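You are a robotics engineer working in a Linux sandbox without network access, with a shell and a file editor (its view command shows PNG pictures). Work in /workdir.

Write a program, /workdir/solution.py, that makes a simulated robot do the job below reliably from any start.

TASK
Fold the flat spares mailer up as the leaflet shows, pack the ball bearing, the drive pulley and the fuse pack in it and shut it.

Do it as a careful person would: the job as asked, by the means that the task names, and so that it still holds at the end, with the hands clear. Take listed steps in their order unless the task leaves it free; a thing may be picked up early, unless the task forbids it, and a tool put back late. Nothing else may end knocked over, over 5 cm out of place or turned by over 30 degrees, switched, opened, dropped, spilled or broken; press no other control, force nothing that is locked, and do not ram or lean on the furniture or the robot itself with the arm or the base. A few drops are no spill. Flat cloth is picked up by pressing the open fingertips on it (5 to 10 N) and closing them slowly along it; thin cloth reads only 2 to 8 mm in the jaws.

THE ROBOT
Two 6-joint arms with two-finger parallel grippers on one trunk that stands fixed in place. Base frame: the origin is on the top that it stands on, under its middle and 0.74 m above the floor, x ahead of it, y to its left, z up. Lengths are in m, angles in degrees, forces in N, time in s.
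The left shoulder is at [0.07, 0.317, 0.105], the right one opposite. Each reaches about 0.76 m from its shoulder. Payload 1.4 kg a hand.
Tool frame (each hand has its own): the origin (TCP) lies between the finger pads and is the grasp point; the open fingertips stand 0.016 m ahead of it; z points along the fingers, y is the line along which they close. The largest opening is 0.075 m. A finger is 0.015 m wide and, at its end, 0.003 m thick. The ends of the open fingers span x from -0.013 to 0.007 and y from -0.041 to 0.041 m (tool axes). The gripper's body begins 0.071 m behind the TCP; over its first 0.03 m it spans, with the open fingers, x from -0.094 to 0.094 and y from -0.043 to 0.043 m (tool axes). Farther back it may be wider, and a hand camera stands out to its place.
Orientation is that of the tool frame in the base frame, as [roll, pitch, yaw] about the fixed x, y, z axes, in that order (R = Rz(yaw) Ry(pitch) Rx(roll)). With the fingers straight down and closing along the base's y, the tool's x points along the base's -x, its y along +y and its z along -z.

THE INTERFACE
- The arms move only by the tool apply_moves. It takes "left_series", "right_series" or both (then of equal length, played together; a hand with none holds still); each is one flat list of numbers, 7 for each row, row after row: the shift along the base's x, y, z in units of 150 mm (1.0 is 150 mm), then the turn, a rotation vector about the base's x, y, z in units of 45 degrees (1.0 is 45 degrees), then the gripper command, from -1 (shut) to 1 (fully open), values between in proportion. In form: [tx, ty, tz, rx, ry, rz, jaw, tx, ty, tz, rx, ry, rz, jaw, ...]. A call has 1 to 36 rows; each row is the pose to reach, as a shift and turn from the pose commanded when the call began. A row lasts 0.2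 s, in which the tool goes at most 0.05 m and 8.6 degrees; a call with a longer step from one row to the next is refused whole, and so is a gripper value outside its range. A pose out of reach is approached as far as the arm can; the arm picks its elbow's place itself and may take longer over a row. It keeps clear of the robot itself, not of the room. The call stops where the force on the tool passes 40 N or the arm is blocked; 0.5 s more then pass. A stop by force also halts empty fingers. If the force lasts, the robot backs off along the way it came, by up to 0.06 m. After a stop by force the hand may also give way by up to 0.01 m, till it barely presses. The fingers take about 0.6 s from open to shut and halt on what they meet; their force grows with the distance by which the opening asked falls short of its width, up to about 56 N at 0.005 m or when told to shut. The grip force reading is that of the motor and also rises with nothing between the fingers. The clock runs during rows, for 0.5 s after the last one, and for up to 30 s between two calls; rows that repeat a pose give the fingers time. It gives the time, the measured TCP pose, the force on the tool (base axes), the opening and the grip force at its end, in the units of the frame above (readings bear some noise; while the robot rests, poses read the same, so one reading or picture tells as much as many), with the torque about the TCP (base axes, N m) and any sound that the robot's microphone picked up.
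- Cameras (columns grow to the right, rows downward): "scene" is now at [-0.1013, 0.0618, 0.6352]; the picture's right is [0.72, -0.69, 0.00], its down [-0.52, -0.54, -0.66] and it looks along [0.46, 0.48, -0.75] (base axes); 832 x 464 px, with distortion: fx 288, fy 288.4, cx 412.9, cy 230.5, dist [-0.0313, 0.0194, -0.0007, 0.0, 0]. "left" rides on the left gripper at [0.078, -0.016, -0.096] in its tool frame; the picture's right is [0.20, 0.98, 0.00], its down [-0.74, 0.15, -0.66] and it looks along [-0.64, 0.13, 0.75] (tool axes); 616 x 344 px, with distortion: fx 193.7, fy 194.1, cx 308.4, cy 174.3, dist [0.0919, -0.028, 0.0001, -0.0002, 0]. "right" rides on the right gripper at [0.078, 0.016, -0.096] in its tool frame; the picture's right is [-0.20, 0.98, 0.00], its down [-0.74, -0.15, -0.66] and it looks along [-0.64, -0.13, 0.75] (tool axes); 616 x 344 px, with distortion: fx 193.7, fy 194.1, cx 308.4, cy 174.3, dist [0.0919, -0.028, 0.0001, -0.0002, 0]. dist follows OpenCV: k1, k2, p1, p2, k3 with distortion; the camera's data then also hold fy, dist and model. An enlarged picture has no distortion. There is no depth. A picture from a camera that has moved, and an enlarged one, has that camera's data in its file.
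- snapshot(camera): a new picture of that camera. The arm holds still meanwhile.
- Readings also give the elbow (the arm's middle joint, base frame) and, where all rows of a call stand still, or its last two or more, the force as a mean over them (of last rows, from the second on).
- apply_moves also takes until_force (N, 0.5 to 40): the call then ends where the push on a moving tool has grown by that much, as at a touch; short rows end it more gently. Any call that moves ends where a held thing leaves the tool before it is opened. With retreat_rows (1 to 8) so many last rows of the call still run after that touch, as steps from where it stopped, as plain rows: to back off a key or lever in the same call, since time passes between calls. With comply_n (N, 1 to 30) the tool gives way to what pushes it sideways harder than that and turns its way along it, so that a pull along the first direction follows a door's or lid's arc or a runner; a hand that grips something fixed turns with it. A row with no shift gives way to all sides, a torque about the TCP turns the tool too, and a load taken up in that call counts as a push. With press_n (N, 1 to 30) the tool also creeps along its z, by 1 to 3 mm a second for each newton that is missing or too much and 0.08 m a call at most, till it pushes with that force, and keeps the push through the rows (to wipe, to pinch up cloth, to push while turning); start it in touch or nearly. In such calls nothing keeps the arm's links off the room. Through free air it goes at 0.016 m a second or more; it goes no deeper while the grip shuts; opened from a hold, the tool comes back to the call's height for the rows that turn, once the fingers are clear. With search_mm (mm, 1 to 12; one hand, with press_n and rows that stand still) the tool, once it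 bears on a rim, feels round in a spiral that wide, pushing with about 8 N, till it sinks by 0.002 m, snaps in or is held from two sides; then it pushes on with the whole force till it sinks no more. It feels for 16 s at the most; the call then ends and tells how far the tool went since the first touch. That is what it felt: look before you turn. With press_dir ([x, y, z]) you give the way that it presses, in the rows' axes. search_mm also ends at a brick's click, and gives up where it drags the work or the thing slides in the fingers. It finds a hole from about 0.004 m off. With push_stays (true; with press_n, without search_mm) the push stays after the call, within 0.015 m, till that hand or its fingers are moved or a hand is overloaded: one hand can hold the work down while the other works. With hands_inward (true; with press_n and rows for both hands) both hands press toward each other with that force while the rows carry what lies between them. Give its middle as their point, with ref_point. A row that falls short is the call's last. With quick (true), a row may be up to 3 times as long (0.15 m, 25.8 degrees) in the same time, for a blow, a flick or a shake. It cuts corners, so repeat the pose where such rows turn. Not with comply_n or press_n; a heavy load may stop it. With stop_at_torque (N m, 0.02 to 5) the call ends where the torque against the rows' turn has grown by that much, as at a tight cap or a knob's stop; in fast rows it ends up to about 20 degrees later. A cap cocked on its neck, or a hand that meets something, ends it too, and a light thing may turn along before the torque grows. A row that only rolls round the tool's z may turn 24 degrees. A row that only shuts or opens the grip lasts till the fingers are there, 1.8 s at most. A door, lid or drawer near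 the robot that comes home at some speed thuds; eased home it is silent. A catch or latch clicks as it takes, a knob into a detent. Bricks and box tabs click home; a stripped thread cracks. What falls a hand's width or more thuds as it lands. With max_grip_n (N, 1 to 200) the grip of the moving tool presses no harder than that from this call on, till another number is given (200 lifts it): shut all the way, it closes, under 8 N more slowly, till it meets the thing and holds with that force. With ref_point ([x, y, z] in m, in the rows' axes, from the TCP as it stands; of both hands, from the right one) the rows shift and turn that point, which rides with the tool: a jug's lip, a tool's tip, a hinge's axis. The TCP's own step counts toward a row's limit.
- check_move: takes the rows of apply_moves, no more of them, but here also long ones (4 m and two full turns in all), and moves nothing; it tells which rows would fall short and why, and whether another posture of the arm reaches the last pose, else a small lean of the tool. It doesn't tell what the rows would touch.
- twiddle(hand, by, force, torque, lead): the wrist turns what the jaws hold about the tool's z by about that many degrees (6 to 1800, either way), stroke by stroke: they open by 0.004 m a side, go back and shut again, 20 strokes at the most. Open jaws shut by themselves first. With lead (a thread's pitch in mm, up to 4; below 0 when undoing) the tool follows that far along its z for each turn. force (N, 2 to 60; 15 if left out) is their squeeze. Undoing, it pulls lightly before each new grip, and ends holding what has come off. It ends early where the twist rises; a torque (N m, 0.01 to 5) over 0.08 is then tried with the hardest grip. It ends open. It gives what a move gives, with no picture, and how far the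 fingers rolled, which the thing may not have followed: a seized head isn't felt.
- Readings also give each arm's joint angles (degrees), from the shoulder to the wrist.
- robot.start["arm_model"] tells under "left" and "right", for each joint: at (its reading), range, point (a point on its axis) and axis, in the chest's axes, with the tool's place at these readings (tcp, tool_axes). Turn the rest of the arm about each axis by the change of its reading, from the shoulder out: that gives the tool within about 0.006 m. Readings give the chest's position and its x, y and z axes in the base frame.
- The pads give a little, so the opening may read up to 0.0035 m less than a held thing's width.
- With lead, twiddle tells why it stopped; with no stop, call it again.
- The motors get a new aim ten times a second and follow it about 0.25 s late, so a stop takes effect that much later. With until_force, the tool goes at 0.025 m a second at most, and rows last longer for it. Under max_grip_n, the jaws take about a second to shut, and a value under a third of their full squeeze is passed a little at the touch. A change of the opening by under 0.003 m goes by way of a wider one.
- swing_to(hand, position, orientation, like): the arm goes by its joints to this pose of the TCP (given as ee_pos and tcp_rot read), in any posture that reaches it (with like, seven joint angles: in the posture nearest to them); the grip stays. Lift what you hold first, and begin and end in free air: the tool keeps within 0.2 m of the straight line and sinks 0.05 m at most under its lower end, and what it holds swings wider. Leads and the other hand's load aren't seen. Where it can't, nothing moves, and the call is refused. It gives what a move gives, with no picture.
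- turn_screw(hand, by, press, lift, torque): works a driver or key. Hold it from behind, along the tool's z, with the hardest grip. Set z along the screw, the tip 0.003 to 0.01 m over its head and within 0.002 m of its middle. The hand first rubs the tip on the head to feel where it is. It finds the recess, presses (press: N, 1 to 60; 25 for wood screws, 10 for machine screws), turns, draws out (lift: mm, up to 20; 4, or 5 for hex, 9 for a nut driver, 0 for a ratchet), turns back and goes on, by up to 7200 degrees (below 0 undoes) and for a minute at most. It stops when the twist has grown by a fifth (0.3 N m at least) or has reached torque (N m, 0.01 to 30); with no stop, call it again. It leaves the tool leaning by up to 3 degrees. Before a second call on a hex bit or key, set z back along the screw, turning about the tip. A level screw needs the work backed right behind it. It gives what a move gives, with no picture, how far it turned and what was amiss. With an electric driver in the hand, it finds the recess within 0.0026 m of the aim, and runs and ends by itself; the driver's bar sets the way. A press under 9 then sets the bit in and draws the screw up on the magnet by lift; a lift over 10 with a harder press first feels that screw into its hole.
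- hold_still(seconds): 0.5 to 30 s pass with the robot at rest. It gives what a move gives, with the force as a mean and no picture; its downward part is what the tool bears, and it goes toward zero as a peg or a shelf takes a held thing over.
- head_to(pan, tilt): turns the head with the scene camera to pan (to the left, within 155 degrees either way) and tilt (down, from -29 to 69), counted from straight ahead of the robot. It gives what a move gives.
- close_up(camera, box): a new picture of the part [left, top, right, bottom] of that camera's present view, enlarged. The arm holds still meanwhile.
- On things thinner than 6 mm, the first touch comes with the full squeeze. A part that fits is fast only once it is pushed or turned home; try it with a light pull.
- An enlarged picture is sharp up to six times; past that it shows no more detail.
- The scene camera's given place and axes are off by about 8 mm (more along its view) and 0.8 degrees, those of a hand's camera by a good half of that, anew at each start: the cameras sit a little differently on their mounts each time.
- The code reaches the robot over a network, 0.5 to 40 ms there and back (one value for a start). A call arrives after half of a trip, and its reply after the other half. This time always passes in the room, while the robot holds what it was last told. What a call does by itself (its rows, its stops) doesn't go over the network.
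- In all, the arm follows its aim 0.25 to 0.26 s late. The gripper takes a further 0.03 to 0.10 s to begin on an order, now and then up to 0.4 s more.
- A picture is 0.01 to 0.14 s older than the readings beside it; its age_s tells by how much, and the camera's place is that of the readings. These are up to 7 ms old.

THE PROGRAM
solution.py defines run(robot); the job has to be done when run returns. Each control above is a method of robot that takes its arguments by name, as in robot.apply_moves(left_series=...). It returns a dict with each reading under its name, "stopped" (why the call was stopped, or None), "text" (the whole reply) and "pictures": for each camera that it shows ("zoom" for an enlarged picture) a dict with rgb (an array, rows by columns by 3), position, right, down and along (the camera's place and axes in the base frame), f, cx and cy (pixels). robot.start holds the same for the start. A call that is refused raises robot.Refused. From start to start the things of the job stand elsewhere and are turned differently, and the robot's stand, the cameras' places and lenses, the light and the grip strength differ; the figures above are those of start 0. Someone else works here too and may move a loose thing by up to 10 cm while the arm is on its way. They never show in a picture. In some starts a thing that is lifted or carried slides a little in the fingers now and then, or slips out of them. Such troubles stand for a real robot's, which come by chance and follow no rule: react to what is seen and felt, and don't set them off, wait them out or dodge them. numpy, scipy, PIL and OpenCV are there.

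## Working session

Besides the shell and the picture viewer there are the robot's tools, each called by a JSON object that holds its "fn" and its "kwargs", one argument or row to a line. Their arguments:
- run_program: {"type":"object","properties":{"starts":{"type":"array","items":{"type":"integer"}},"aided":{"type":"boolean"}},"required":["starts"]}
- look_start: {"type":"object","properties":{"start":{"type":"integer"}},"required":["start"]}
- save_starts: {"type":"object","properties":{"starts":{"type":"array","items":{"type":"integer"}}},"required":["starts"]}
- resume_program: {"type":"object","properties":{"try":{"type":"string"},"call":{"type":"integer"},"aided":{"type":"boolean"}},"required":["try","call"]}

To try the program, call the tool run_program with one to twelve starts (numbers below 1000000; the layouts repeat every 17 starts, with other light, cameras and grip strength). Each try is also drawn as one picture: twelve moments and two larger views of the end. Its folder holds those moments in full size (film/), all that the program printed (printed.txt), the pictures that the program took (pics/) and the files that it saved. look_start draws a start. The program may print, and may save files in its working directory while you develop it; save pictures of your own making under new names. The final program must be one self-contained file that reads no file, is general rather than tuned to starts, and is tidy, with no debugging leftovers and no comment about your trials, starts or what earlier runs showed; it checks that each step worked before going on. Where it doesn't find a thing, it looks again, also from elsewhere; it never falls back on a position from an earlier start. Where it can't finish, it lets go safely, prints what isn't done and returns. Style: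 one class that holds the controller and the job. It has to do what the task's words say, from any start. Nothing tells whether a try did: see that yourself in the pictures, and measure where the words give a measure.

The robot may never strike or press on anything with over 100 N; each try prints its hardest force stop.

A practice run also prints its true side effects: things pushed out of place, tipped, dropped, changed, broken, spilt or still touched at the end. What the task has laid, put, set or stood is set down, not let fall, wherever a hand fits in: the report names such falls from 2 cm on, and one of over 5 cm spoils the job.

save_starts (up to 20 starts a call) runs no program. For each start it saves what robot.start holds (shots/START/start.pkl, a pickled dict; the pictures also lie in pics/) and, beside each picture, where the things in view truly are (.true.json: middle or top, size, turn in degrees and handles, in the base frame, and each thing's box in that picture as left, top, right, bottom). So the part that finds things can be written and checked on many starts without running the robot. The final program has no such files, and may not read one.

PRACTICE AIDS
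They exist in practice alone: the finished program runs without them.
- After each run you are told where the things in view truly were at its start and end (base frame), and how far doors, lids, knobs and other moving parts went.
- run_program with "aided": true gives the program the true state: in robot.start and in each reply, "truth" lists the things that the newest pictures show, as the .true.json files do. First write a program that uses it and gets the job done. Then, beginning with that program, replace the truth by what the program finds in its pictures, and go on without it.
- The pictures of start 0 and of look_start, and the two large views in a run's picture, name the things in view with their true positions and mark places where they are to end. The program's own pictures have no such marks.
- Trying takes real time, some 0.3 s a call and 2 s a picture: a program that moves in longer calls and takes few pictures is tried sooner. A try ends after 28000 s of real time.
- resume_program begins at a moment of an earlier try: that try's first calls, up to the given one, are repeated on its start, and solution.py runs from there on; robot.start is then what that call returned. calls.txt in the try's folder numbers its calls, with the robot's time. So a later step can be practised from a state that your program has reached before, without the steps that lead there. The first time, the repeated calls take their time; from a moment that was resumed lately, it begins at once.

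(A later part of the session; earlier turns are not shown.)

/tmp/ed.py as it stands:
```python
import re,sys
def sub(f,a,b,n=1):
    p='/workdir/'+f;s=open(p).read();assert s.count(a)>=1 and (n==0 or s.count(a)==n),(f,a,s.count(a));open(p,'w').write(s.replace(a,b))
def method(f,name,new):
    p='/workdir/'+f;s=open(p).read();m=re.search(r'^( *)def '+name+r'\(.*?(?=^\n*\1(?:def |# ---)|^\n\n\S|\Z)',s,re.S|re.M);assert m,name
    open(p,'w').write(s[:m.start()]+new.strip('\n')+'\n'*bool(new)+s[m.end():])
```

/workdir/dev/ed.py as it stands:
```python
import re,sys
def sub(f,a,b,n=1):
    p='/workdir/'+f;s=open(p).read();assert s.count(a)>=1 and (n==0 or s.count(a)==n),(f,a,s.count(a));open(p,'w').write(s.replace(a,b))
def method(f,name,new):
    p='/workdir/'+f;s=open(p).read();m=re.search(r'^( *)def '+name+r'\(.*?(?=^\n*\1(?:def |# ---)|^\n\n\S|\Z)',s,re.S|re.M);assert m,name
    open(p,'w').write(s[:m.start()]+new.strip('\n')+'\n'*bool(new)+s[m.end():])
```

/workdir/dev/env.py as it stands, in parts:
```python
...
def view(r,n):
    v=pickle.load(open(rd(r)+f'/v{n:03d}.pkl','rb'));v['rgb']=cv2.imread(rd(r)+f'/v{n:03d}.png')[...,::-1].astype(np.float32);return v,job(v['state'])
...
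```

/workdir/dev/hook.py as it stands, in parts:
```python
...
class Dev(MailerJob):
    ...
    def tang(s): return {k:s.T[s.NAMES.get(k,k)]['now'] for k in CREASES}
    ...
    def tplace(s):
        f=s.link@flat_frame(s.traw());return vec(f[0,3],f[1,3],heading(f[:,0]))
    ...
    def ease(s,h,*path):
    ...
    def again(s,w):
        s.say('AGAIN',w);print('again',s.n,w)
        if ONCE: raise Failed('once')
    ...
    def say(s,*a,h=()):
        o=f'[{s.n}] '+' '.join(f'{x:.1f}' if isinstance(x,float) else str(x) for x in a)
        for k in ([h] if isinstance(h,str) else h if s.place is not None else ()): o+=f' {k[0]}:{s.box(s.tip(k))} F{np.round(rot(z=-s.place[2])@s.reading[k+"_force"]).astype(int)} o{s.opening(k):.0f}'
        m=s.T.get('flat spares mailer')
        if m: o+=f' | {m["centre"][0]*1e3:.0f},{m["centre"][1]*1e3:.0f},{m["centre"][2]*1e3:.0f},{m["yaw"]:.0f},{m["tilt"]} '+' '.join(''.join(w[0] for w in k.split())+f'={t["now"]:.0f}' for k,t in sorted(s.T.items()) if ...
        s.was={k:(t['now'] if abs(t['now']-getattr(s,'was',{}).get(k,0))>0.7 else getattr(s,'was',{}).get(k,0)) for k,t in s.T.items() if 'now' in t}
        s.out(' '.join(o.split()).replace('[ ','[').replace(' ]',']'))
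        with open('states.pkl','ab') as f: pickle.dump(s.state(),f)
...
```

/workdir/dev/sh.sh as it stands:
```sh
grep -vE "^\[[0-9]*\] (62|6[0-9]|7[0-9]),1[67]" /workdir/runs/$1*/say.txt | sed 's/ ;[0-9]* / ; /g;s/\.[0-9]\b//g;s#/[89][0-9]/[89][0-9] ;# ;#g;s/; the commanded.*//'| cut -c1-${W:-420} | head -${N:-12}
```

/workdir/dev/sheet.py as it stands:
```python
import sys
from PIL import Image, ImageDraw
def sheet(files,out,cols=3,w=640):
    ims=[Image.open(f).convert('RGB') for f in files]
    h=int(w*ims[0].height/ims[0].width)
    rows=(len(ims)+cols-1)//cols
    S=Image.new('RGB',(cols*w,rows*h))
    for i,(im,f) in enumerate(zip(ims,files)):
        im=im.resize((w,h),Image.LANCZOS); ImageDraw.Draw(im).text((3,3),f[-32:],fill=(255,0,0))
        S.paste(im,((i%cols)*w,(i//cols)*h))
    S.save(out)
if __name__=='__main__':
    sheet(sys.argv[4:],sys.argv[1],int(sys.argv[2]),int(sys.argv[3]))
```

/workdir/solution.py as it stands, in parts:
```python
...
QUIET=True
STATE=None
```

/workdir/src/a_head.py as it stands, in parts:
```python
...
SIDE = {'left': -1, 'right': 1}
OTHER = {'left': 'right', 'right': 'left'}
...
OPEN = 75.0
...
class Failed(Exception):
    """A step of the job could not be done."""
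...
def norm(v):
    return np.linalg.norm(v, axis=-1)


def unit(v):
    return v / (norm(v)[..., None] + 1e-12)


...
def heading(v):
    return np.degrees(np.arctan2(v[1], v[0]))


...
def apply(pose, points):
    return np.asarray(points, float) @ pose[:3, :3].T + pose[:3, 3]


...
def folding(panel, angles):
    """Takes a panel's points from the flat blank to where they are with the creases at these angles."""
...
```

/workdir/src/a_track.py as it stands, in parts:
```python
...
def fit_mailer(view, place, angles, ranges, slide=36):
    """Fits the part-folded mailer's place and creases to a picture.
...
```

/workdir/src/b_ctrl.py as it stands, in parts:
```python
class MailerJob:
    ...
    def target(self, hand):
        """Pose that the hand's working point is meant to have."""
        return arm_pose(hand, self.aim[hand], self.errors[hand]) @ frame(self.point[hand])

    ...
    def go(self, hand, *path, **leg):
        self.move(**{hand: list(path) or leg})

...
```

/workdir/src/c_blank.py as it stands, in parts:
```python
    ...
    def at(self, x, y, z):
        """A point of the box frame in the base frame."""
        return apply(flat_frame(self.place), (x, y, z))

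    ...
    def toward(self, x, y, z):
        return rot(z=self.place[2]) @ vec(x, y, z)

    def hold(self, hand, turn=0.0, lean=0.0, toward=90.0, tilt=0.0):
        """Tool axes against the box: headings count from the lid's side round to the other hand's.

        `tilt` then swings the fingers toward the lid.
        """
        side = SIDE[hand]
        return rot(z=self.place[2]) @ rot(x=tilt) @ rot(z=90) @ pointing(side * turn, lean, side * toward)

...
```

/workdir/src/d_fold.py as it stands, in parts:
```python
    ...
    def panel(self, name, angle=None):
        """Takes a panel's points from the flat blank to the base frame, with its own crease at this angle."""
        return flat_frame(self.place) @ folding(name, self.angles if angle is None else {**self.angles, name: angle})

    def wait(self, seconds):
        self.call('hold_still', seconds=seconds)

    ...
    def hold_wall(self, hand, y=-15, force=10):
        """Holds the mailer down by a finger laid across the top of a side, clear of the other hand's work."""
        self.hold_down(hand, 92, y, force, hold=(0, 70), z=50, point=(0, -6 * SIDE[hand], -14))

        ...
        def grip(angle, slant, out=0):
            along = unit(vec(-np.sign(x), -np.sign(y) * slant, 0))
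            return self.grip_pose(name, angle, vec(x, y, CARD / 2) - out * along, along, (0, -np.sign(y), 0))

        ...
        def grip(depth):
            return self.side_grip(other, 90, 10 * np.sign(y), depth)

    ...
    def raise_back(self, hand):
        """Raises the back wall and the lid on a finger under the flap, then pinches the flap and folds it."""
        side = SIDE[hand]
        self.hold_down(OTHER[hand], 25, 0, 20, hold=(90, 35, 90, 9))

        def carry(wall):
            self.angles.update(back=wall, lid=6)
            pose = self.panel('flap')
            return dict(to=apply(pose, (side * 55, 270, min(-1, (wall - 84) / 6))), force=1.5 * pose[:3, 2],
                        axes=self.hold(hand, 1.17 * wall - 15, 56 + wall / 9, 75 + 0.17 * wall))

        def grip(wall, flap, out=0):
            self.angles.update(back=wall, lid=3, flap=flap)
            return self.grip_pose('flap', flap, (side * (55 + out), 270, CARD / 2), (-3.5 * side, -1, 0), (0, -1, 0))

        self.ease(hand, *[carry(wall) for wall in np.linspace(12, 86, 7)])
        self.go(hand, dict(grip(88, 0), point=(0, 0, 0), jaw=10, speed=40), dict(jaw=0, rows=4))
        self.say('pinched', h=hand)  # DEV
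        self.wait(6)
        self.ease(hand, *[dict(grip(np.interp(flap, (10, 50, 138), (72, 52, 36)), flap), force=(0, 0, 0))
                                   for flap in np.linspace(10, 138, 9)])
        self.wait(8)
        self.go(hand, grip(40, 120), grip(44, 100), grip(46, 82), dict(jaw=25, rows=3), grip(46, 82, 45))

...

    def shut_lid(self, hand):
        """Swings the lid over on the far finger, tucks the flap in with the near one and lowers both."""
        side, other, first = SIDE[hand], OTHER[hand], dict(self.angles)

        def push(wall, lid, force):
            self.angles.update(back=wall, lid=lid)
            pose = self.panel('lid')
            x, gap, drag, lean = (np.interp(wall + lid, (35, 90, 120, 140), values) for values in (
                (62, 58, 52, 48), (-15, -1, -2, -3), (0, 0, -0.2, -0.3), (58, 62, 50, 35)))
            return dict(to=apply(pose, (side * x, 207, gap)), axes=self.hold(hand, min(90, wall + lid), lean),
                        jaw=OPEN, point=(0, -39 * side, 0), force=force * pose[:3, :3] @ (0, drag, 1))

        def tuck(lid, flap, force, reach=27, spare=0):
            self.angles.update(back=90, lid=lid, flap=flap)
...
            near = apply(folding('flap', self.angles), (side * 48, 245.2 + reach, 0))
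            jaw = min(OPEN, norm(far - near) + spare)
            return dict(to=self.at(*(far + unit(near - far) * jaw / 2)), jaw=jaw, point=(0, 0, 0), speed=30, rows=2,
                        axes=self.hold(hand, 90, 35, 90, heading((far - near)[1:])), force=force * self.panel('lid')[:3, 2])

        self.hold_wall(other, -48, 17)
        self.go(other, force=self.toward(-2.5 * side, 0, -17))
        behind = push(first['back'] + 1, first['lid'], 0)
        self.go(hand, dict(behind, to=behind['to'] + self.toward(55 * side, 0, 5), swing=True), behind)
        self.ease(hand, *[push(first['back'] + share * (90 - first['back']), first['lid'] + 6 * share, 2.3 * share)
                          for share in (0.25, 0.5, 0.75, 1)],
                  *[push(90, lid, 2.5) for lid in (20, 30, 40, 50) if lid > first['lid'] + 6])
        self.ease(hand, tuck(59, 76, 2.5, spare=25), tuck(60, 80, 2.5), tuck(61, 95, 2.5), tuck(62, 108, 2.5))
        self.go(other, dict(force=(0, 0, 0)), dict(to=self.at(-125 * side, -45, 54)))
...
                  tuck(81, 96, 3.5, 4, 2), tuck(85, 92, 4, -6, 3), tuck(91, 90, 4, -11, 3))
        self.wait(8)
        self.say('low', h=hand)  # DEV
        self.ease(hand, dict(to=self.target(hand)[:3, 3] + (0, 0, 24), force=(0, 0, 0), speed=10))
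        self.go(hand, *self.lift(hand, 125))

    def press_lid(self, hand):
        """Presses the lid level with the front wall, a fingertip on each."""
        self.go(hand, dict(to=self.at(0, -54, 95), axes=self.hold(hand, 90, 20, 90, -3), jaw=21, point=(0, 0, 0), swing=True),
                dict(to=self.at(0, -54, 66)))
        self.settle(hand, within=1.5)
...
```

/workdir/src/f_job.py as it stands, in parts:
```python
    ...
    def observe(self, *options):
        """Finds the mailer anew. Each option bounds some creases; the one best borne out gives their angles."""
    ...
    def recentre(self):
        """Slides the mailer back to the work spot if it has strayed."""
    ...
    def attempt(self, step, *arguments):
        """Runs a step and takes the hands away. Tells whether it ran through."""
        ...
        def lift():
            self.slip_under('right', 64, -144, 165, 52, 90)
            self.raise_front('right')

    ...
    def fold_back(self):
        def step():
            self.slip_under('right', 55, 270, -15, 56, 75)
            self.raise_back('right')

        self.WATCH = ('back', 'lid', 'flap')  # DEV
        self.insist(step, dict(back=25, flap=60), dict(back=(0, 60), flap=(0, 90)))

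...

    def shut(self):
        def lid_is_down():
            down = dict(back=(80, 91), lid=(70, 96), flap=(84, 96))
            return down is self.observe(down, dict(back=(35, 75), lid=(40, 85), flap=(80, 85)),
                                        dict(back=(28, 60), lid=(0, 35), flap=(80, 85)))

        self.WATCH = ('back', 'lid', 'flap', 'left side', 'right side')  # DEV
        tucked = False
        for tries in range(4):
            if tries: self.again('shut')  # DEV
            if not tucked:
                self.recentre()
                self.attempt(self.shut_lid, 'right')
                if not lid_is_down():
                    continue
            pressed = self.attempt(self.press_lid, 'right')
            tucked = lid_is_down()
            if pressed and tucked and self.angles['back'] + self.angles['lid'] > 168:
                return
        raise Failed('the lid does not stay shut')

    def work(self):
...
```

{"fn": "resume_program", "kwargs": {
  "try": "078_start17",
  "call": 475,
  "aided": true
}}

```text
start 17: the program ran to its end; ended at 1234 s after 41 calls; force stops 0; side effects: none; picture: runs/082_start17/film.png
truly, at the start (base frame, m): flat spares mailer middle [0.2, 0.208, 0.002], turned 95.0 degrees; ball bearing middle [0.303, 0.433, 0.009], turned 164.0 degrees; flat spares mailer inside top [0.198, 0.208, 0.003], turned 95.0 degrees; drive pulley middle [0.269, 0.004, 0.009], turned 158.0 degrees; fuse pack middle [0.357, 0.532, 0.009], turned -174.0 degrees; leaflet middle [-0.041, 0.591, 0.133], turned 78.0 degrees; flat spares mailer right side middle [0.19, 0.323, 0.002], turned to 0.0 degrees (shut 90.0, open 0.0); flat spares mailer right back ear middle [0.098, 0.315, 0.002], turned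 to 0.0 degrees (shut 90.0, open 0.0); flat spares mailer right front ear middle [0.284, 0.331, 0.002], turned to -0.0 degrees (shut 90.0, open 0.0); flat spares mailer right lid wing middle [0.007, 0.297, 0.002], turned to 0.0 degrees (shut 90.0, open 0.0); flat spares mailer back wall middle [0.107, 0.2, 0.002], turned to -0.0 degrees (shut 90.0, open 0.0); flat spares mailer front wall middle [0.293, 0.216, 0.002], turned to -0.0 degrees (shut 90.0, open 0.0); flat spares mailer wall top middle [0.32, 0.218, 0.002], turned to -0.0 degrees (shut 90.0, open 0.0); flat spares mailer inner wall middle [0.347, 0.221, 0.002], turned to -0.0 degrees (shut 90.0, open 0.0); flat spares mailer lid middle [0.019, 0.192, 0.002], turned to -0.0 degrees (shut 90.0, open 0.0); flat spares mailer left front ear middle [0.304, 0.101, 0.002], turned to -0.0 degrees (shut 90.0, open 0.0)
truly, at the end (base frame, m): flat spares mailer middle [0.275, 0.018, 0.002], turned -91.0 degrees; ball bearing middle [0.261, 0.058, 0.012], turned 143.0 degrees; flat spares mailer inside top [0.276, 0.018, 0.003], turned -91.0 degrees; drive pulley middle [0.262, -0.021, 0.012], turned 137.0 degrees; fuse pack middle [0.31, 0.021, 0.012], turned 90.0 degrees; flat spares mailer left side middle [0.276, 0.11, 0.026], turned to 89.9 degrees (shut 90.0, open 0.0); flat spares mailer left lid wing middle [0.281, 0.106, 0.03], turned to 87.8 degrees (shut 90.0, open 0.0); flat spares mailer right side middle [0.274, -0.074, 0.026], turned to 89.7 degrees (shut 90.0, open 0.0); flat spares mailer right lid wing middle [0.278, -0.07, 0.03], turned to 87.8 degrees (shut 90.0, open 0.0); flat spares mailer left front ear middle [0.21, 0.081, 0.026], turned to 89.6 degrees (shut 90.0, open 0.0); flat spares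 mailer left back ear middle [0.342, 0.082, 0.026], turned to 89.4 degrees (shut 90.0, open 0.0); flat spares mailer right front ear middle [0.208, -0.043, 0.026], turned to 89.6 degrees (shut 90.0, open 0.0); flat spares mailer right back ear middle [0.34, -0.047, 0.026], turned to 89.4 degrees (shut 90.0, open 0.0); flat spares mailer lid middle [0.282, 0.018, 0.048], turned to 93.6 degrees (shut 90.0, open 0.0); flat spares mailer wall top middle [0.209, 0.019, 0.05], turned to 88.4 degrees (shut 90.0, open 0.0); flat spares mailer lid flap middle [0.217, 0.019, 0.028], turned to 86.0 degrees (shut 90.0, open 0.0)
truly, parts that move: flat spares mailer right side turns from 90 (shut) to 0 (open) degrees: 0 at the start, 0 to 89.7 on the way, 89.7 at the end; flat spares mailer right back ear turns from 90 (shut) to 0 (open) degrees: 0 at the start, 0 to 91.9 on the way, 89.4 at the end; flat spares mailer right front ear turns from 90 (shut) to 0 (open) degrees: -0 at the start, -0 to 89.6 on the way, 89.6 at the end; flat spares mailer right lid wing turns from 90 (shut) to 0 (open) degrees: 0 at the start, 0 to 87.8 on the way, 87.8 at the end; flat spares mailer back wall turns from 90 (shut) to 0 (open) degrees: -0 at the start, -0 to 87.4 on the way, 87.4 at the end; flat spares mailer front wall turns from 90 (shut) to 0 (open) degrees: -0 at the start, -0 to 89.4 on the way, 89.4 at the end; flat spares mailer wall top turns from 90 (shut) to 0 (open) degrees: -0 at the start, -0 to 88.6 on the way, 88.4 at the end; flat spares mailer inner wall turns from 90 (shut) to 0 (open) degrees: -0 at the start, -0 to -0 on the way, -0 at the end
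again 514 shut
Stopped: once. Not done: shutting the lid.
```

```bash
cd /workdir; N=20 W=520 dev/sh.sh 082; ls runs/082*
```

```text
[490] 52,-42,95 F-2,4,3 91/59/80 ; 52,-38,94 F-2,0,5 90/62/81 ; 52,-35,91 F-2,3,4 90/62/96 ; 50,-33,90 F-2,2,7 90/62/108 ; | 273,18,2,-91,0 l=62 lf=108
[498] 50,-39,75 F-4,3,3 91/71/105 ; 50,-40,68 F-5,3,3 91/75/105 ; 50,-39,59 F-1,-2,5 88/83/100 ; 51,-36,61 F2,-4,-1 87/84/105 ; 49,-37,62 F2,-4,-0 87/87/98 ; 51,-38,57 F2,-5,-2 87/93/87 ; 51,-40,53 F-0,-1,7 90/94/87 ; | 275,18,2,-91,0 l=94 lf=87
[499] low r:[51 -42. 53] F[0 0 10] o41 | 275,18,2,-91,0 bw=89
[500] 48,-38,79 F0,-0,-4 87/93/86 ; | 275,18,2,-91,0 bw=87 rbe=89
obs504 [259 12 -90] err[ 0 -0 0. ] 172 1.00 back=87-2 lid=93+6 flap=86-2
obs504 [255 9 -90] err[-3 -2 0. ] 69 0.95 back=87-7 lid=93-26 flap=86+2
obs504 [259 12 -90] err[ 0 -0 0] 66 0.71 back=87-27 lid=93-63 flap=86-4
[510] 1,-53,53 F-2,-0,4 87/93/86 ; -0,-53,53 F1,-1,11 87/94/86 ; | 275,18,2,-91,0 lbe=89
[511] pressed r:[-0 -53. 53] F[3 -2 10] o21 | 275,18,2,-91,0
obs514 [259 12 -90] err[ 0 -0 -0. ] 136 0.90 back=87-2 lid=94-21 flap=86-4
obs514 [255 10 -90] err[-4 -2. -0. ] 85 0.96 back=87-8 lid=94-26 flap=86+2
obs514 [259 13 -90] err[0 0 0] 73 0.71 back=87-28 lid=94-62 flap=86-6
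[514] AGAIN shut | 275,18,2,-91,0
[514] FAILED once | 275,18,2,-91,0
[516] end t= 1234 | 275,18,2,-91,0
calls.txt
film
film.png
log.jsonl
pics
printed.txt
say.txt
solution.py
states.pkl
v504.pkl
v504.png
v514.pkl
v514.png
```

```bash
cd /workdir; cat src/a_track.py src/a_view.py; python3 dev/sheet.py /tmp/s.png 2 832 runs/082_start17/v504.png runs/082_start17/v514.png runs/081_start17/v503.png runs/078_start19/v562.png
```

```text
def panel_edges(name):
    """Points and directions along a panel's cut edges, in the flat blank."""
    points, directions = along_polygon(np.array([(x, y, CARD / 2) for x, y in PANELS[name]]), 4)
    cut = np.ones(len(points), bool)
    for child, (parent, x, y, outward) in CREASES.items():
        if name in (child, parent):
            cut &= abs((points - (x, y, 0)) @ rot(z=outward)[:, 0]) > 0.8
    if name == 'base':
        return points, directions, cut, np.zeros(len(points), bool)
    _, x, y, outward = CREASES[name]
    return points, directions, cut, abs((points - (x, y, 0)) @ rot(z=outward)[:, 0]) < 0.8


EDGES = {name: panel_edges(name) for name in PANELS}
HULLS = {name: ConvexHull(corners).equations for name, corners in PANELS.items()}


def mailer_edges(angles, eye, hide=True):
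    """The mailer's edges as seen from `eye`, in the box frame: points, directions and which are in sight."""
    poses = {name: folding(name, angles) for name in PANELS}
    eyes = {name: (eye - pose[:3, 3]) @ pose[:3, :3] for name, pose in poses.items()}
    parts = []
    for name, (points, directions, cut, crease) in EDGES.items():
        outward, angle = directions @ rot(z=90), angles.get(name, 0)
        shows_cut = ((eyes[name] - points) * outward).sum(1, keepdims=True) > 0
        face = np.where(shows_cut | crease[:, None], 0, vec(0, 0, np.sign(eyes[name][2]) * CARD / 2))
        shows_crease = (name in MIDDLE_PANELS and angle > 30
                        and min(unit(eyes[panel])[2] for panel in (name, CREASES[name][0])) < -0.3)
        parts.append((apply(poses[name], points + face), directions @ poses[name][:3, :3].T,
                      cut | crease & shows_crease, np.full(len(points), name)))
    points, directions, seen, owners = map(np.concatenate, zip(*parts))
    for name, pose in poses.items() if hide else ():
        local = (points - pose[:3, 3]) @ pose[:3, :3]
        depth = (CARD / 2 - local[:, 2]) * np.sign(eyes[name][2])
        crossing = local + (eyes[name] - local) * (depth / (abs(depth) + abs(eyes[name][2])))[:, None]
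        inside = (crossing[:, :2] @ HULLS[name][:, :2].T + HULLS[name][:, 2]).max(1) < 0
        seen &= ~(inside & (depth > 0.3) & (owners != name))
    return points, directions, seen


def edge_maps(view):
    """How clearly the picture shows an edge, from 0 to 1, for eight headings of its normal."""
    light = np.log(cv2.GaussianBlur(view['rgb'], (0, 0), 1) + 25)
    light = np.dstack([light.mean(-1), 1.5 * (light[..., 0] - light[..., 2])])
    down, right = np.gradient(light, axis=(0, 1))
    power = np.array([cv2.GaussianBlur(((right * np.cos(a) + down * np.sin(a)) ** 2).sum(-1), (0, 0), 1.3)
                      for a in np.arange(8) * np.pi / 8])
    return (power / (power + max(10 * np.median(power), 3e-4))).astype(np.float32), power


def normal_bins(normals):
    return np.round(np.arctan2(normals[:, 1], normals[:, 0]) * 8 / np.pi).astype(int) % 8


def fit_mailer(view, place, angles, ranges, slide=36):
    """Fits the part-folded mailer's place and creases to a picture.

    The creases in `ranges` are searched between their bounds, the others are only trimmed. Gives
    the weight of the evidence, the share of the edges that the picture bears out, the place and the angles.
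    """
    sharp, power = edge_maps(view)
    ridges = sharp * power / (maximum_filter(power, (1, 7, 7)) + 1e-9)
    size = vec(*sharp.shape[:0:-1]) - 1

    def edges_in_view(place, angles):
        camera = np.linalg.inv(flat_frame(place)) @ view['pose']
        points, directions, seen = mailer_edges(angles, camera[:3, 3])
        pixels, normals = edge_normals(view, points, directions, camera)
        weights = seen * in_picture(view, pixels) * norm(project(view, points + directions, camera) - pixels)
        return points, pixels, normals, weights

    def support(pixels, normals, weights):
        columns, rows = np.moveaxis(np.round(pixels.clip(0, size)).astype(int), -1, 0)
        return (soft[normal_bins(normals), rows, columns] - 0.2) @ weights

    def best_place(place, angles, slide, step):
        points, _, normals, weights = edges_in_view(place, angles)
        used, steps = weights > 0, np.arange(-slide, slide + 0.1, step)
        shifts = np.array([(x, y, 0) for x in steps for y in steps])
        scores = np.array([support(project(view, apply(flat_frame(place + (0, 0, turn)), points[used])
                                           + shifts[:, None]), normals[used], weights[used]) for turn in steps / 2.5])
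        turn, shift = np.unravel_index(scores.argmax(), scores.shape)
        return place + shifts[shift] + (0, 0, steps[turn] / 2.5)

    angles = {**angles, **{name: np.clip(angles[name], *bounds) for name, bounds in ranges.items()}}
    for reach, step in ((slide, 4), (6, 1.5)):
        soft = gaussian_filter(ridges, (0, 0.6 * step, 0.6 * step))
        place = best_place(place, angles, reach, step)
        for name, (low, high) in ranges.items():
            angles[name] = max(np.arange(low, high + 0.1, 2.5),
                               key=lambda angle: support(*edges_in_view(place, {**angles, name: angle})[1:]))

    first = x = np.append(place, list(angles.values()))
    spread = np.append((20, 20, 10), [4 + np.ptp(ranges.get(name, 0)) / 5 for name in angles])
    for reach in (6, 4, 3):
        _, pixels, normals, weights = edges_in_view(x[:3], dict(zip(angles, x[3:])))
        offsets = np.arange(-reach, reach + 0.1, 0.25)
        line = pixels[:, None] + offsets[:, None] * normals[:, None]
        where = [normal_bins(normals)[:, None] + 0 * offsets, line[..., 1], line[..., 0]]
        peaks = map_coordinates(power, where, order=1).argmax(1)
        clear = map_coordinates(sharp, where, order=1).max(1)
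        good = (weights > 0) & (clear > 0.35) & (abs(offsets[peaks]) < reach)
        edges = pixels + offsets[peaks, None] * normals
        eye = apply(np.linalg.inv(flat_frame(x)), view['pose'][:3, 3])

        def misfit(x):
            points = apply(flat_frame(x), mailer_edges(dict(zip(angles, x[3:])), eye, hide=False)[0])
            gaps = ((project(view, points) - edges) * normals).sum(1) * np.sqrt(weights) * clear
            return np.append(gaps[good], 2 * (x - first) / spread)

        x = least_squares(misfit, x, loss='soft_l1', x_scale=spread, max_nfev=4).x
    evidence = weights @ (clear * np.exp(-offsets[peaks] ** 2 / 8) - 0.45)
    return evidence, weights @ (clear > 0.4) / (weights.sum() + 1e-6), x[:3], dict(zip(angles, x[3:]))



def circle(radius, *heights):
    return np.array([rot(z=angle) @ (radius, 0, z) for z in heights for angle in range(0, 360, 15)])


MAST = vec(0, 0, 0), vec(-110, 0, 400)
# Where the hands come down to the bench while they fold, in the box frame.
ELBOW_ROOM = np.array([(x, y, 0) for x, y in ((290, -35), (290, 115), (-290, 115), (-290, -35), (-140, -60), (-140, -170),
                                              (150, -170), (150, -60))])
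PART_HEIGHT = 18.0
# For each part: two sums of log red, green and blue that both pass 1 on its colour, the
# coloured shape, its width in the jaws, and its place and the hand's turn in the box.
PARTS = {'ball bearing': dict(tint=[(3.5, -7, 3.5), (2.8, -2.8, 0)], width=47, slot=(-39, -19, 0),
                              shape=circle(19.5, PART_HEIGHT)),
         'drive pulley': dict(tint=[(-1.9, 0, 1.9), (0, -3.6, 3.6)], width=44, slot=(39, -17, 0),
                              shape=circle(22, 0, PART_HEIGHT)),
         'fuse pack': dict(tint=[(-4, 4, 0), (0, 4, -4)], width=40, slot=(0, 31, 90),
                           shape=np.vstack([circle(4, 2, PART_HEIGHT - 2) + (x, y, 0) for x in (-31, 31) for y in (-16, 16)]))}


def square_grid(middle, half, step):
    steps = np.arange(-half, half + 0.1, step)
    return np.stack(np.meshgrid(steps, steps), -1) + middle[:2]


def find_part(view, name, grid, floor=0.0):
    """Fits a part's outline to each blob of its colour. Gives pairs of misfit and place, the best first."""
    part, eye, top = PARTS[name], view['pose'][:3, 3], floor + PART_HEIGHT
    colour = (np.log(plan_view(view, grid, top) + 12) @ np.transpose(part['tint'])).min(-1)
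    ways, blobs, found = circle(1, 0)[:, :2].T, [], []
    for level in (0.6, 1, 1.5):
        coloured = cv2.GaussianBlur(colour, (0, 0), 0.8) > level
        joined = cv2.dilate(coloured.astype(np.uint8), np.ones((int(14 / norm(grid[0, 1] - grid[0, 0])),) * 2))
        labels = cv2.connectedComponents(joined)[1] * coloured
        blobs += [grid[window][labels[window] == i + 1] for i, window in enumerate(find_objects(labels))]
    for blob in blobs:
        extents = np.ptp(blob @ ways, axis=0)
        if extents.min() < 10 or not 24 < extents.max() < 130:
            continue

        def misfit(place):
            rays = apply(flat_frame(place), part['shape']) + (0, 0, floor) - eye
            return ((eye + rays * (top - eye[2]) / rays[:, 2:])[:, :2] @ ways).max(0) - (blob @ ways).max(0)

        fit = min((least_squares(misfit, [*blob.mean(0), yaw], loss='soft_l1', max_nfev=15) for yaw in (0, 60, 120)),
                  key=lambda fit: fit.cost)
        found.append((np.sqrt((fit.fun ** 2).mean()), fit.x))
    return sorted(found, key=lambda pair: pair[0])


def arm_shadow(view, joints):
    """The part of the map that the arms and the mast hide from the head, or stand on."""
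    rods = [(*MAST, 50)]
    for hand, q in joints.items():
        pivots, _, pose = arm_chain(hand, q)
        foot = ARM_BASE[hand] * (1, 1, 0)
        rods += [(foot - (15, 70, 0), foot - (15, -70, 0), 55), (foot, pivots[1], 60), (pivots[1], pivots[2], 60),
                 (pivots[2], pivots[3], 70), (pivots[3], pivots[4], 60), (pivots[4], apply(pose, (-44, 0, -90)), 80),
                 (pivots[4], apply(pose, (80, 0, -110)), 35), (pivots[4], pose[:3, 3], 55)]
    rays = unit(np.dstack([MAP_GRID, np.zeros(MAP_GRID.shape[:2])]) - view['pose'][:3, 3])
    hidden = np.zeros(rays.shape[:2], bool)
    for a, b, radius in rods:
        for ball in np.linspace(a, b, 9) - view['pose'][:3, 3]:
            hidden |= rays @ ball > np.sqrt(max(ball @ ball - radius ** 2, 0))
    return hidden


def footprint(*outlines):
    mask = np.zeros(MAP_GRID.shape[:2], np.uint8)
    for outline in outlines:
        cv2.fillPoly(mask, [to_map(outline)], 1)
    return mask > 0


def on_map(values, points):
    return sample(values, to_map(np.atleast_2d(points))).min()


def distance_from(mask):
    return MAP_STEP * cv2.distanceTransform((~mask).astype(np.uint8), cv2.DIST_L2, 5)


def bare_bench(plans, rim):
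    """Wide patches where any of the plans is smooth and of the colour that they show on `rim`."""
    logs = [np.log(cv2.GaussianBlur(plan, (0, 0), 1) + 12) for plan, _ in plans]
    usual = np.median(np.vstack([light[seen & rim] for light, (_, seen) in zip(logs, plans)]), 0)
    bare = np.zeros(rim.shape, bool)
    for light, (_, seen) in zip(logs, plans):
        off, slope = light - usual, np.hypot(*np.gradient(light.mean(-1)))
        bare |= seen & (np.ptp(off, axis=-1) < 0.16) & (abs(off.mean(-1)) < 0.6) & (slope < 0.035)
    _, labels, stats, _ = cv2.connectedComponentsWithStats((distance_from(~bare) > 14).astype(np.uint8))
    return bare & (distance_from((labels > 0) & (stats[labels, cv2.CC_STAT_AREA] > 500)) < 20)
```

View /tmp/s.png

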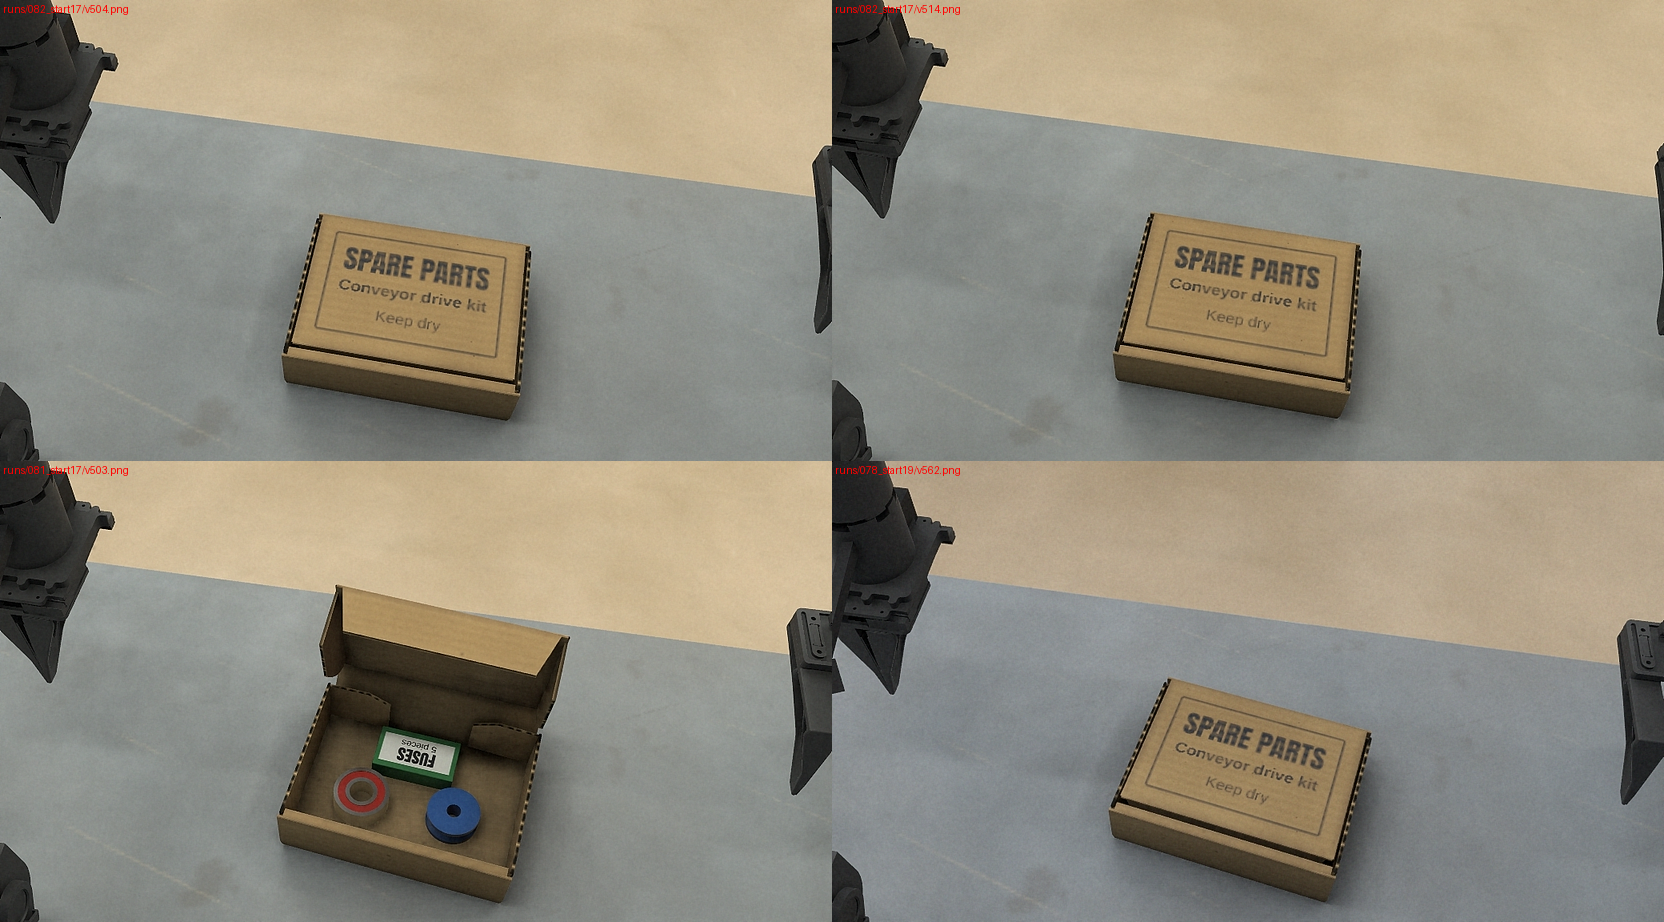

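```bash
cd /workdir; python3 - <<'E'
exec(open('/workdir/dev/ed.py').read())
f='src/d_fold.py'
method(f,'shut_lid','''
    def shut_lid(self, hand):
        """Swings the lid over on the far finger, tucks the flap in with the near one and lowers both."""
        side, other, wall, lid = SIDE[hand], OTHER[hand], self.angles['back'], self.angles['lid']

        def push(wall, lid, force, y=207, jaw=OPEN):
            self.angles.update(back=wall, lid=lid)
            pose = self.panel('lid')
            x, gap, drag, lean = (np.interp(wall + lid, (35, 90, 120, 140), values) for values in (
                (62, 58, 52, 48), (-15, -1, -2, -3), (0, 0, -0.2, -0.3), (58, 62, 50, 35)))
            axes, point = self.hold(hand, min(90, wall + lid), lean), (0, -39 * side, 0)
            if not jaw:
                gap, drag, axes, point = -5, 0.4, self.hold(hand, 45, 55), (0, 0, 0)
            return dict(to=apply(pose, (side * x, y, gap)), axes=axes, jaw=jaw, point=point,
                        force=force * pose[:3, :3] @ (0, drag, 1))

        def tuck(lid, flap, force, reach=27, spare=0):
            self.angles.update(back=90, lid=lid, flap=flap)
            far = apply(folding('lid', self.angles), (side * 48, 208, -3))
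            near = apply(folding('flap', self.angles), (side * 48, 245.2 + reach, 0))
            jaw = min(OPEN, norm(far - near) + spare)
            return dict(to=self.at(*(far + unit(near - far) * jaw / 2)), jaw=jaw, point=(0, 0, 0), speed=30, rows=2,
                        axes=self.hold(hand, 90, 35, 90, heading((far - near)[1:])), force=force * self.panel('lid')[:3, 2])

        shares = np.linspace(0.02, 1, 5)
        if lid < 38:
            behind, *path = [push(wall + share * (90 - wall), lid + 6 * share, 2.3 * share) for share in shares]
            path += [push(90, angle, 2.5) for angle in (20, 30, 40, 50) if angle > lid + 6]
        else:
            # A lid that is bent already is pushed near its crease, or its wings would jam on the ears.
            behind, *path = [push(wall - 8 + share * (98 - wall), lid, 4 * share, 136, 0) for share in shares]
            path += [push(90, 59, force, y, 0) for y, force in ((160, 3), (185, 2.5), (207, 2.2))]
            path += [dict(path[-1], jaw=OPEN, point=(0, -39 * side, 0), speed=25)]
        self.hold_wall(other, -48, 17)
        self.go(other, force=self.toward(-2.5 * side, 0, -17))
        self.go(hand, dict(behind, to=behind['to'] + self.toward(55 * side, 0, 5), swing=True), behind)
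        self.ease(hand, *path)
        self.ease(hand, tuck(59, 74, 2.5, spare=25), tuck(60, 78, 2.5), tuck(61, 94, 2.5), tuck(62, 108, 2.5))
        self.go(other, dict(force=(0, 0, 0)), dict(to=self.at(-125 * side, -45, 54)))
        self.ease(hand, tuck(67, 109, 2.5), tuck(71, 109, 2.5), tuck(75, 107, 2.5, 23), tuck(78, 102, 3, 15),
                  tuck(81, 96, 3.5, 4, 2), tuck(85, 92, 4, -6, 3), tuck(91, 90, 4, -11, 3))
        self.wait(8)
        self.say('low', h=hand)  # DEV
        self.ease(hand, dict(to=self.target(hand)[:3, 3] + (0, 0, 24), force=(0, 0, 0), speed=10))
        self.go(hand, *self.lift(hand, 125))
''')
sub(f,"""self.ease(hand, *[dict(grip(np.interp(flap, (10, 50, 138), (72, 52, 36)), flap), force=(0, 0, 0))
                                   for flap in np.linspace(10, 138, 9)])""","""self.ease(hand, *[dict(grip(np.interp(flap, (10, 50, 127), (72, 52, 38)), flap), force=(0, 0, 0))
                          for flap in np.linspace(10, 127, 9)])""")
sub(f,"grip(40, 120), grip(44, 100), grip(46, 82), dict(jaw=25, rows=3), grip(46, 82, 45))","grip(41, 110), grip(44, 92), grip(46, 76), dict(jaw=25, rows=3), grip(46, 76, 45))")
f='src/f_job.py'
sub(f,"dict(back=25, flap=60)","dict(back=25, flap=55)")
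method(f,'shut','''
    def shut(self):
        """Shuts the lid, and presses it home if it stays ajar."""
        down = dict(back=(85, 89), lid=(91, 95), flap=(85, 87))
        ajar = dict(back=(85, 89), lid=(70, 84), flap=(91, 93))
        sprung = [dict(back=(34, 56), lid=(lid, lid + 12), flap=(74, 76)) for lid in range(0, 60, 12)]
        self.WATCH = ('back', 'lid', 'flap', 'left side', 'right side')  # DEV
        seen = None
        for _ in range(5):
            if seen: self.again('shut')  # DEV
            if seen is ajar:
                self.attempt(self.press_lid, 'right')
            else:
                self.recentre()
                self.attempt(self.shut_lid, 'right')
            self.wait(5)
            seen = self.observe(down, ajar, *sprung)
            if seen is down:
                return
        raise Failed('the lid does not stay shut')
''')
E
cat dev/env.py dev/tv.py dev/all.py
```

```text
import pickle,json,time,sys,glob
exec(''.join(open(f).read() for f in sorted(glob.glob('/workdir/src/[a-y]_*.py'))))
np.set_printoptions(precision=1,suppress=True,linewidth=200)
def rd(r): return glob.glob(f'/workdir/runs/{r}*')[0]
def log(r): return [json.loads(l) for l in open(rd(r)+'/log.jsonl')]
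def job(state):
    j=MailerJob.__new__(MailerJob);j.__dict__.update(state);j.say=j.note=lambda *a,**k:print(*a);return j
def view(r,n):
    v=pickle.load(open(rd(r)+f'/v{n:03d}.pkl','rb'));v['rgb']=cv2.imread(rd(r)+f'/v{n:03d}.png')[...,::-1].astype(np.float32);return v,job(v['state'])
def states(r):
    f=open(rd(r)+'/states.pkl','rb');o={}
    while f.peek(1): d=pickle.load(f);o[d['n']]=d
    return o
exec(open('/workdir/dev/env.py').read());STATE=None;exec(open('/workdir/dev/hook.py').read())
def draw(v,place,angles):
    im=cv2.resize(v['rgb'][...,::-1].astype(np.uint8),None,fx=2,fy=2)
    cam=np.linalg.inv(flat_frame(place))@v['pose'];p,_,seen=mailer_edges(angles,cam[:3,3]);px=project(v,p[seen],cam)*2+.5
    for q in px: cv2.circle(im,tuple(int(round(c)) for c in q),1,(0,255,0),-1)
    c=int(np.clip(px[:,0].mean(),400,im.shape[1]-400));return im[:,c-400:c+400]
short=lambda k:''.join(w[0] for w in k.split()) if ' ' in k else k
if __name__=='__main__':
    rs=np.random.RandomState(int(time.time())%999);ims=[]
    S={h+' side':(0,120) for h in HANDS};E={f'{h} {e} ear':(-25,125) for h in HANDS for e in('front','back')};Wg={h+' wing':(0,100) for h in HANDS};B={'back':(0,60),'flap':(0,90)}
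    for r,n,rg in(('032',124,S),('032',150,{**{k:(55,100) for k in S},**E}),('048',244,{k:(50,125) for k in E if 'back' in k}),('055',288,B),('056',301,{'back':(20,60),**Wg}),('056',318,{'back':(20,60),**Wg})):
        v,j=view(r,n);j.__class__=Dev;ta=j.tang();tp=j.tplace() if hasattr(j,'link') else j.place
        a={k:ta[k]+rs.randn()*(12 if k in rg else 2) for k in ta};t=time.time()
        p,a,b=fit_mailer(v,tp+rs.randn(3)*(12,12,4),a,rg)
        print(r,n,f'{time.time()-t:.1f}s',p-tp,f'{b["all"]:.2f}',' '.join(f'{short(k)}{a[k]-ta[k]:+.0f}({b[k]:.1f})' for k in a if k in rg or abs(a[k]-ta[k])>2))
        ims.append(draw(v,p,a))
    cv2.imwrite('/workdir/view/a.png',cv2.resize(np.vstack([np.hstack(ims[:3]),np.hstack(ims[3:])]),None,fx=.7,fy=.7,interpolation=cv2.INTER_AREA))


def main(s):
    s.fold_sides();s.fold_ears();s.fold_front();s.fold_back();s.fold_wings();s.shut()
```

```bash
cd /workdir; cat > dev/tshut.py <<'E'
exec(open('/workdir/dev/env.py').read());STATE=None;QUIET=0;exec(open('/workdir/dev/hook.py').read())
from multiprocessing import Pool
import os
down = dict(back=(85, 89), lid=(91, 95), flap=(85, 87))
ajar = dict(back=(85, 89), lid=(70, 84), flap=(91, 93))
sprung = [dict(back=(34, 56), lid=(lid, lid + 12), flap=(80, 82)) for lid in range(0, 60, 12)]
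def f(a):
    r,n=a;v,j=view(r,n);j.__class__=Dev
    if v['camera']!='scene' or 'lid' not in j.T or not hasattr(j,'link'): return
    t=j.tang()
    if t['lid']<25: return
    t0=time.time();F=[fit_mailer(v,j.place,j.angles,o,32) for o in (down,ajar,*sprung)];b=max(F,key=lambda x:x[0])
    return f"{r} {n} true {t['back']:.0f}/{t['lid']:.0f}/{t['flap']:.0f} ev "+' '.join(f'{x[0]:.0f}' for x in F)+f" -> {b[1]:.2f} {b[3]['back']:.0f}/{b[3]['lid']:.0f}/{b[3]['flap']:.0f} err{b[2]-j.tplace()} {time.time()-t0:.0f}s"
J=[(os.path.basename(os.path.dirname(p)),int(p[-7:-4])) for p in sorted(glob.glob('/workdir/runs/0[78]*/v*.pkl')) if p.split('/')[3][:3]>='073' and int(p[-7:-4])>330]
with Pool(4) as P:
    for o in P.imap(f,J):
        if o: print(o)
E
nproc; OMP_NUM_THREADS=1 python3 dev/tshut.py
```

```text
2
073_start38 359 true 49/71/82 ev 11 37 7 6 6 -5 23 -> 0.71 86/73/88 err[ 0.2 31.8  0. ] 16s
073_start38 361 true 49/71/82 ev 8 26 2 2 10 -8 30 -> 0.64 42/49/83 err[ 0.2 21.4 -0.1] 16s
073_start38 363 true 49/71/82 ev 7 33 8 2 4 1 31 -> 0.71 86/73/88 err[ 0.2 30.4 -0. ] 16s
073_start38 364 true 49/71/82 ev -22 -45 -16 -33 -23 -35 -35 -> 0.59 42/-0/80 err[-0.  30.4 -0.1] 15s
073_start38 365 true 49/71/82 ev -1 39 5 3 1 2 25 -> 0.73 90/68/90 err[ 0.3 31.5 -0. ] 17s
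074_start38 355 true 91/84/95 ev 104 77 64 64 63 59 24 -> 0.88 89/86/85 err[ 0.2  0.3 -0.1] 17s
074_start38 366 true 86/83/92 ev 123 131 80 81 79 55 51 -> 0.95 84/77/90 err[0.3 0.8 0.1] 18smultiprocessing.pool.RemoteTraceback: 
"""
Traceback (most recent call last):
  File "/workdir/dev/tshut.py", line 9, in f
    if v['camera']!='scene' or 'lid' not in j.T or not hasattr(j,'link'): return
                                            ^^^
AttributeError: 'Dev' object has no attribute 'T'
"""

The above exception was the direct cause of the following exception:

Traceback (most recent call last):
  File "/workdir/dev/tshut.py", line 16, in <module>
    for o in P.imap(f,J):
             ~~~~~~^^^^^
AttributeError: 'Dev' object has no attribute 'T'
```

```bash
cd /workdir; sed -i "s/'lid' not in j.T/'lid' not in getattr(j,'T',{})/; s/>='073'/>='075'/; s/Pool(4)/Pool(2)/" dev/tshut.py;  OMP_NUM_THREADS=1 python3 dev/tshut.py
```

```text
078_start17 502 true 49/34/81 ev 80 117 122 176 234 123 211 -> 1.00 51/29/82 err[0.3 0.1 0. ] 10s
078_start17 506 true 46/33/81 ev 17 -7 -4 52 72 99 53 -> 1.00 49/29/81 err[ 0.3 -0.2  0. ] 10s
078_start17 530 true 47/33/81 ev 106 114 152 201 224 176 167 -> 1.00 50/28/82 err[ 0.3 -0.   0.2] 9s
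078_start17 534 true 45/33/81 ev 81 79 187 124 193 218 90 -> 1.00 43/34/79 err[0.2 0.  0.1] 9s
078_start17 558 true 47/33/81 ev 105 138 123 190 133 225 125 -> 1.00 47/32/82 err[ 0.3 -0.1  0.1] 9s
078_start17 585 true 47/32/81 ev 30 30 19 28 13 26 33 -> 0.66 34/55/78 err[ -0.1 -26.2   0. ] 8s
078_start17 586 true 47/32/81 ev 9 22 31 4 53 40 32 -> 0.78 45/34/78 err[  0.1 -24.1   0.1] 8s
078_start19 562 true 87/92/88 ev 153 157 61 61 60 59 56 -> 0.98 85/82/91 err[0.9 0.9 0.2] 8s
078_start19 566 true 87/94/86 ev 125 86 86 86 85 83 81 -> 0.85 85/90/85 err[0.7 0.2 0. ] 8s
078_start19 590 true 87/95/84 ev 165 158 65 65 77 64 74 -> 1.00 85/99/85 err[ 0.6  0.2 -0. ] 7s
078_start19 614 true 87/95/84 ev 130 161 60 60 60 69 50 -> 0.98 85/85/90 err[ 0.5 -0.2 -0.2] 8s
078_start19 638 true 87/95/84 ev 130 161 59 57 59 65 66 -> 0.99 85/85/91 err[ 0.7  0.1 -0.2] 7s
078_start23 548 true 49/32/82 ev 72 53 40 30 57 82 108 -> 0.90 35/58/71 err[27.3 -7.2  0.1] 10s
078_start23 552 true 44/29/82 ev -26 -48 -44 -43 -14 -5 -30 -> 0.63 48/46/81 err[ 18.6 -14.7  -0.2] 8s
078_start23 553 true 44/29/82 ev 10 3 16 19 15 17 25 -> 0.83 51/46/79 err[ 28.5 -12.3  -0. ] 9s
078_start23 584 true 38/27/82 ev 74 82 162 169 163 137 107 -> 1.00 39/24/88 err[0.8 0.1 0. ] 8s
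078_start23 588 true 41/30/82 ev 97 91 133 141 139 162 158 -> 0.94 37/41/85 err[ 0.3 -0.  -0. ] 7s
078_start23 617 true 49/32/82 ev 10 -6 7 7 40 82 49 -> 0.88 51/42/71 err[27.  -6.5  0.1] 8s
078_start23 621 true 43/28/82 ev 3 3 -44 -35 -15 4 -31 -> 0.61 35/46/77 err[ 18.3 -14.1   0. ] 9s
078_start23 622 true 43/28/82 ev 9 8 21 -0 -0 9 3 -> 0.83 57/9/79 err[ 14.7 -14.1   8.7] 10s
078_start23 632 true 43/28/82 ev 59 94 171 139 193 193 131 -> 1.00 43/27/87 err[0.4 0.6 0.1] 8s
078_start24 452 true 50/49/68 ev 93 115 108 109 109 169 106 -> 1.00 51/48/70 err[ 0.2  0.2 -0.1] 9s
078_start24 480 true 87/91/88 ev 153 140 53 54 50 50 51 -> 1.00 85/99/85 err[ 0.3  0.3 -0.1] 9s
078_start24 504 true 87/95/84 ev 122 142 51 51 51 43 48 -> 0.91 85/76/92 err[ 0.5 -0.3 -0.1] 9s
078_start24 528 true 87/95/84 ev 144 155 54 55 54 47 52 -> 0.99 85/85/91 err[ 0.4 -0.2 -0.1] 9s
078_start27 427 true 87/91/88 ev 106 135 54 59 58 61 42 -> 0.97 85/83/92 err[0.9 0.2 0.4] 9s
078_start27 451 true 87/95/84 ev 140 160 63 63 64 61 47 -> 0.98 85/85/92 err[1.  0.1 0.3] 8s
078_start27 452 true 87/95/84 ev 93 87 6 5 6 8 4 -> 1.00 85/93/85 err[1.3 0.4 0.3] 9s
078_start27 476 true 87/95/84 ev 166 160 63 62 63 63 42 -> 1.00 85/99/85 err[ 0.8 -0.3  0.1] 9s
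078_start27 500 true 87/95/84 ev 119 164 67 67 66 65 49 -> 0.98 85/85/92 err[1.  0.1 0.2] 9s
080_start17 513 true 52/56/103 ev 132 124 110 105 83 133 22 -> 0.85 48/46/70 err[ 0.  -0.2  0. ] 10s
080_start17 531 true 49/55/103 ev 49 52 -16 -2 -3 33 121 -> 0.92 68/39/106 err[18.1 -4.6  0.1] 11s
080_start17 532 true 49/55/103 ev 40 49 -1 28 22 -18 27 -> 0.97 91/71/102 err[ 90.4 -21.5   0. ] 9s
080_start17 536 true 47/55/103 ev -37 -37 -70 -86 -70 -87 -71 -> 0.69 84/94/86 err[85.5 -9.6  8.1] 11s
080_start17 537 true 47/55/103 ev -3 -5 -28 -44 -21 -34 -20 -> 0.90 85/93/85 err[ 85.7 -13.6   6.9] 10s
080_start17 558 true 31/38/84 ev -10 3 -12 16 -21 -26 -9 -> 0.85 71/2/80 err[ 11.9 -26.2   4. ] 11s
080_start17 559 true 31/38/84 ev -2 4 5 53 -17 2 3 -> 0.90 64/11/77 err[  8.1 -20.5   1.4] 11s
080_start17 563 true 31/38/84 ev 108 121 153 206 220 226 190 -> 0.99 32/36/83 err[ 0.3 -0.3 -0.1] 9s
080_start17 584 true 43/50/97 ev 19 -6 -8 -3 27 31 -18 -> 0.91 50/51/86 err[ 18.9 -11.5   3.3] 10s
080_start17 585 true 43/50/97 ev 30 33 21 22 -38 77 7 -> 0.96 55/48/90 err[25.6 -9.5  0.6] 11s
081_start17 503 true 51/51/81 ev 97 113 108 116 83 20 189 -> 1.00 45/55/83 err[0.1 0.5 0.1] 9s
082_start17 504 true 87/93/86 ev 154 96 61 60 43 -15 73 -> 1.00 85/99/85 err[ 0.1 -0.   0. ] 9s
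082_start17 514 true 87/94/86 ev 88 134 45 45 61 -7 66 -> 0.90 85/75/91 err[ 0.1 -0.1  0. ] 9s
```

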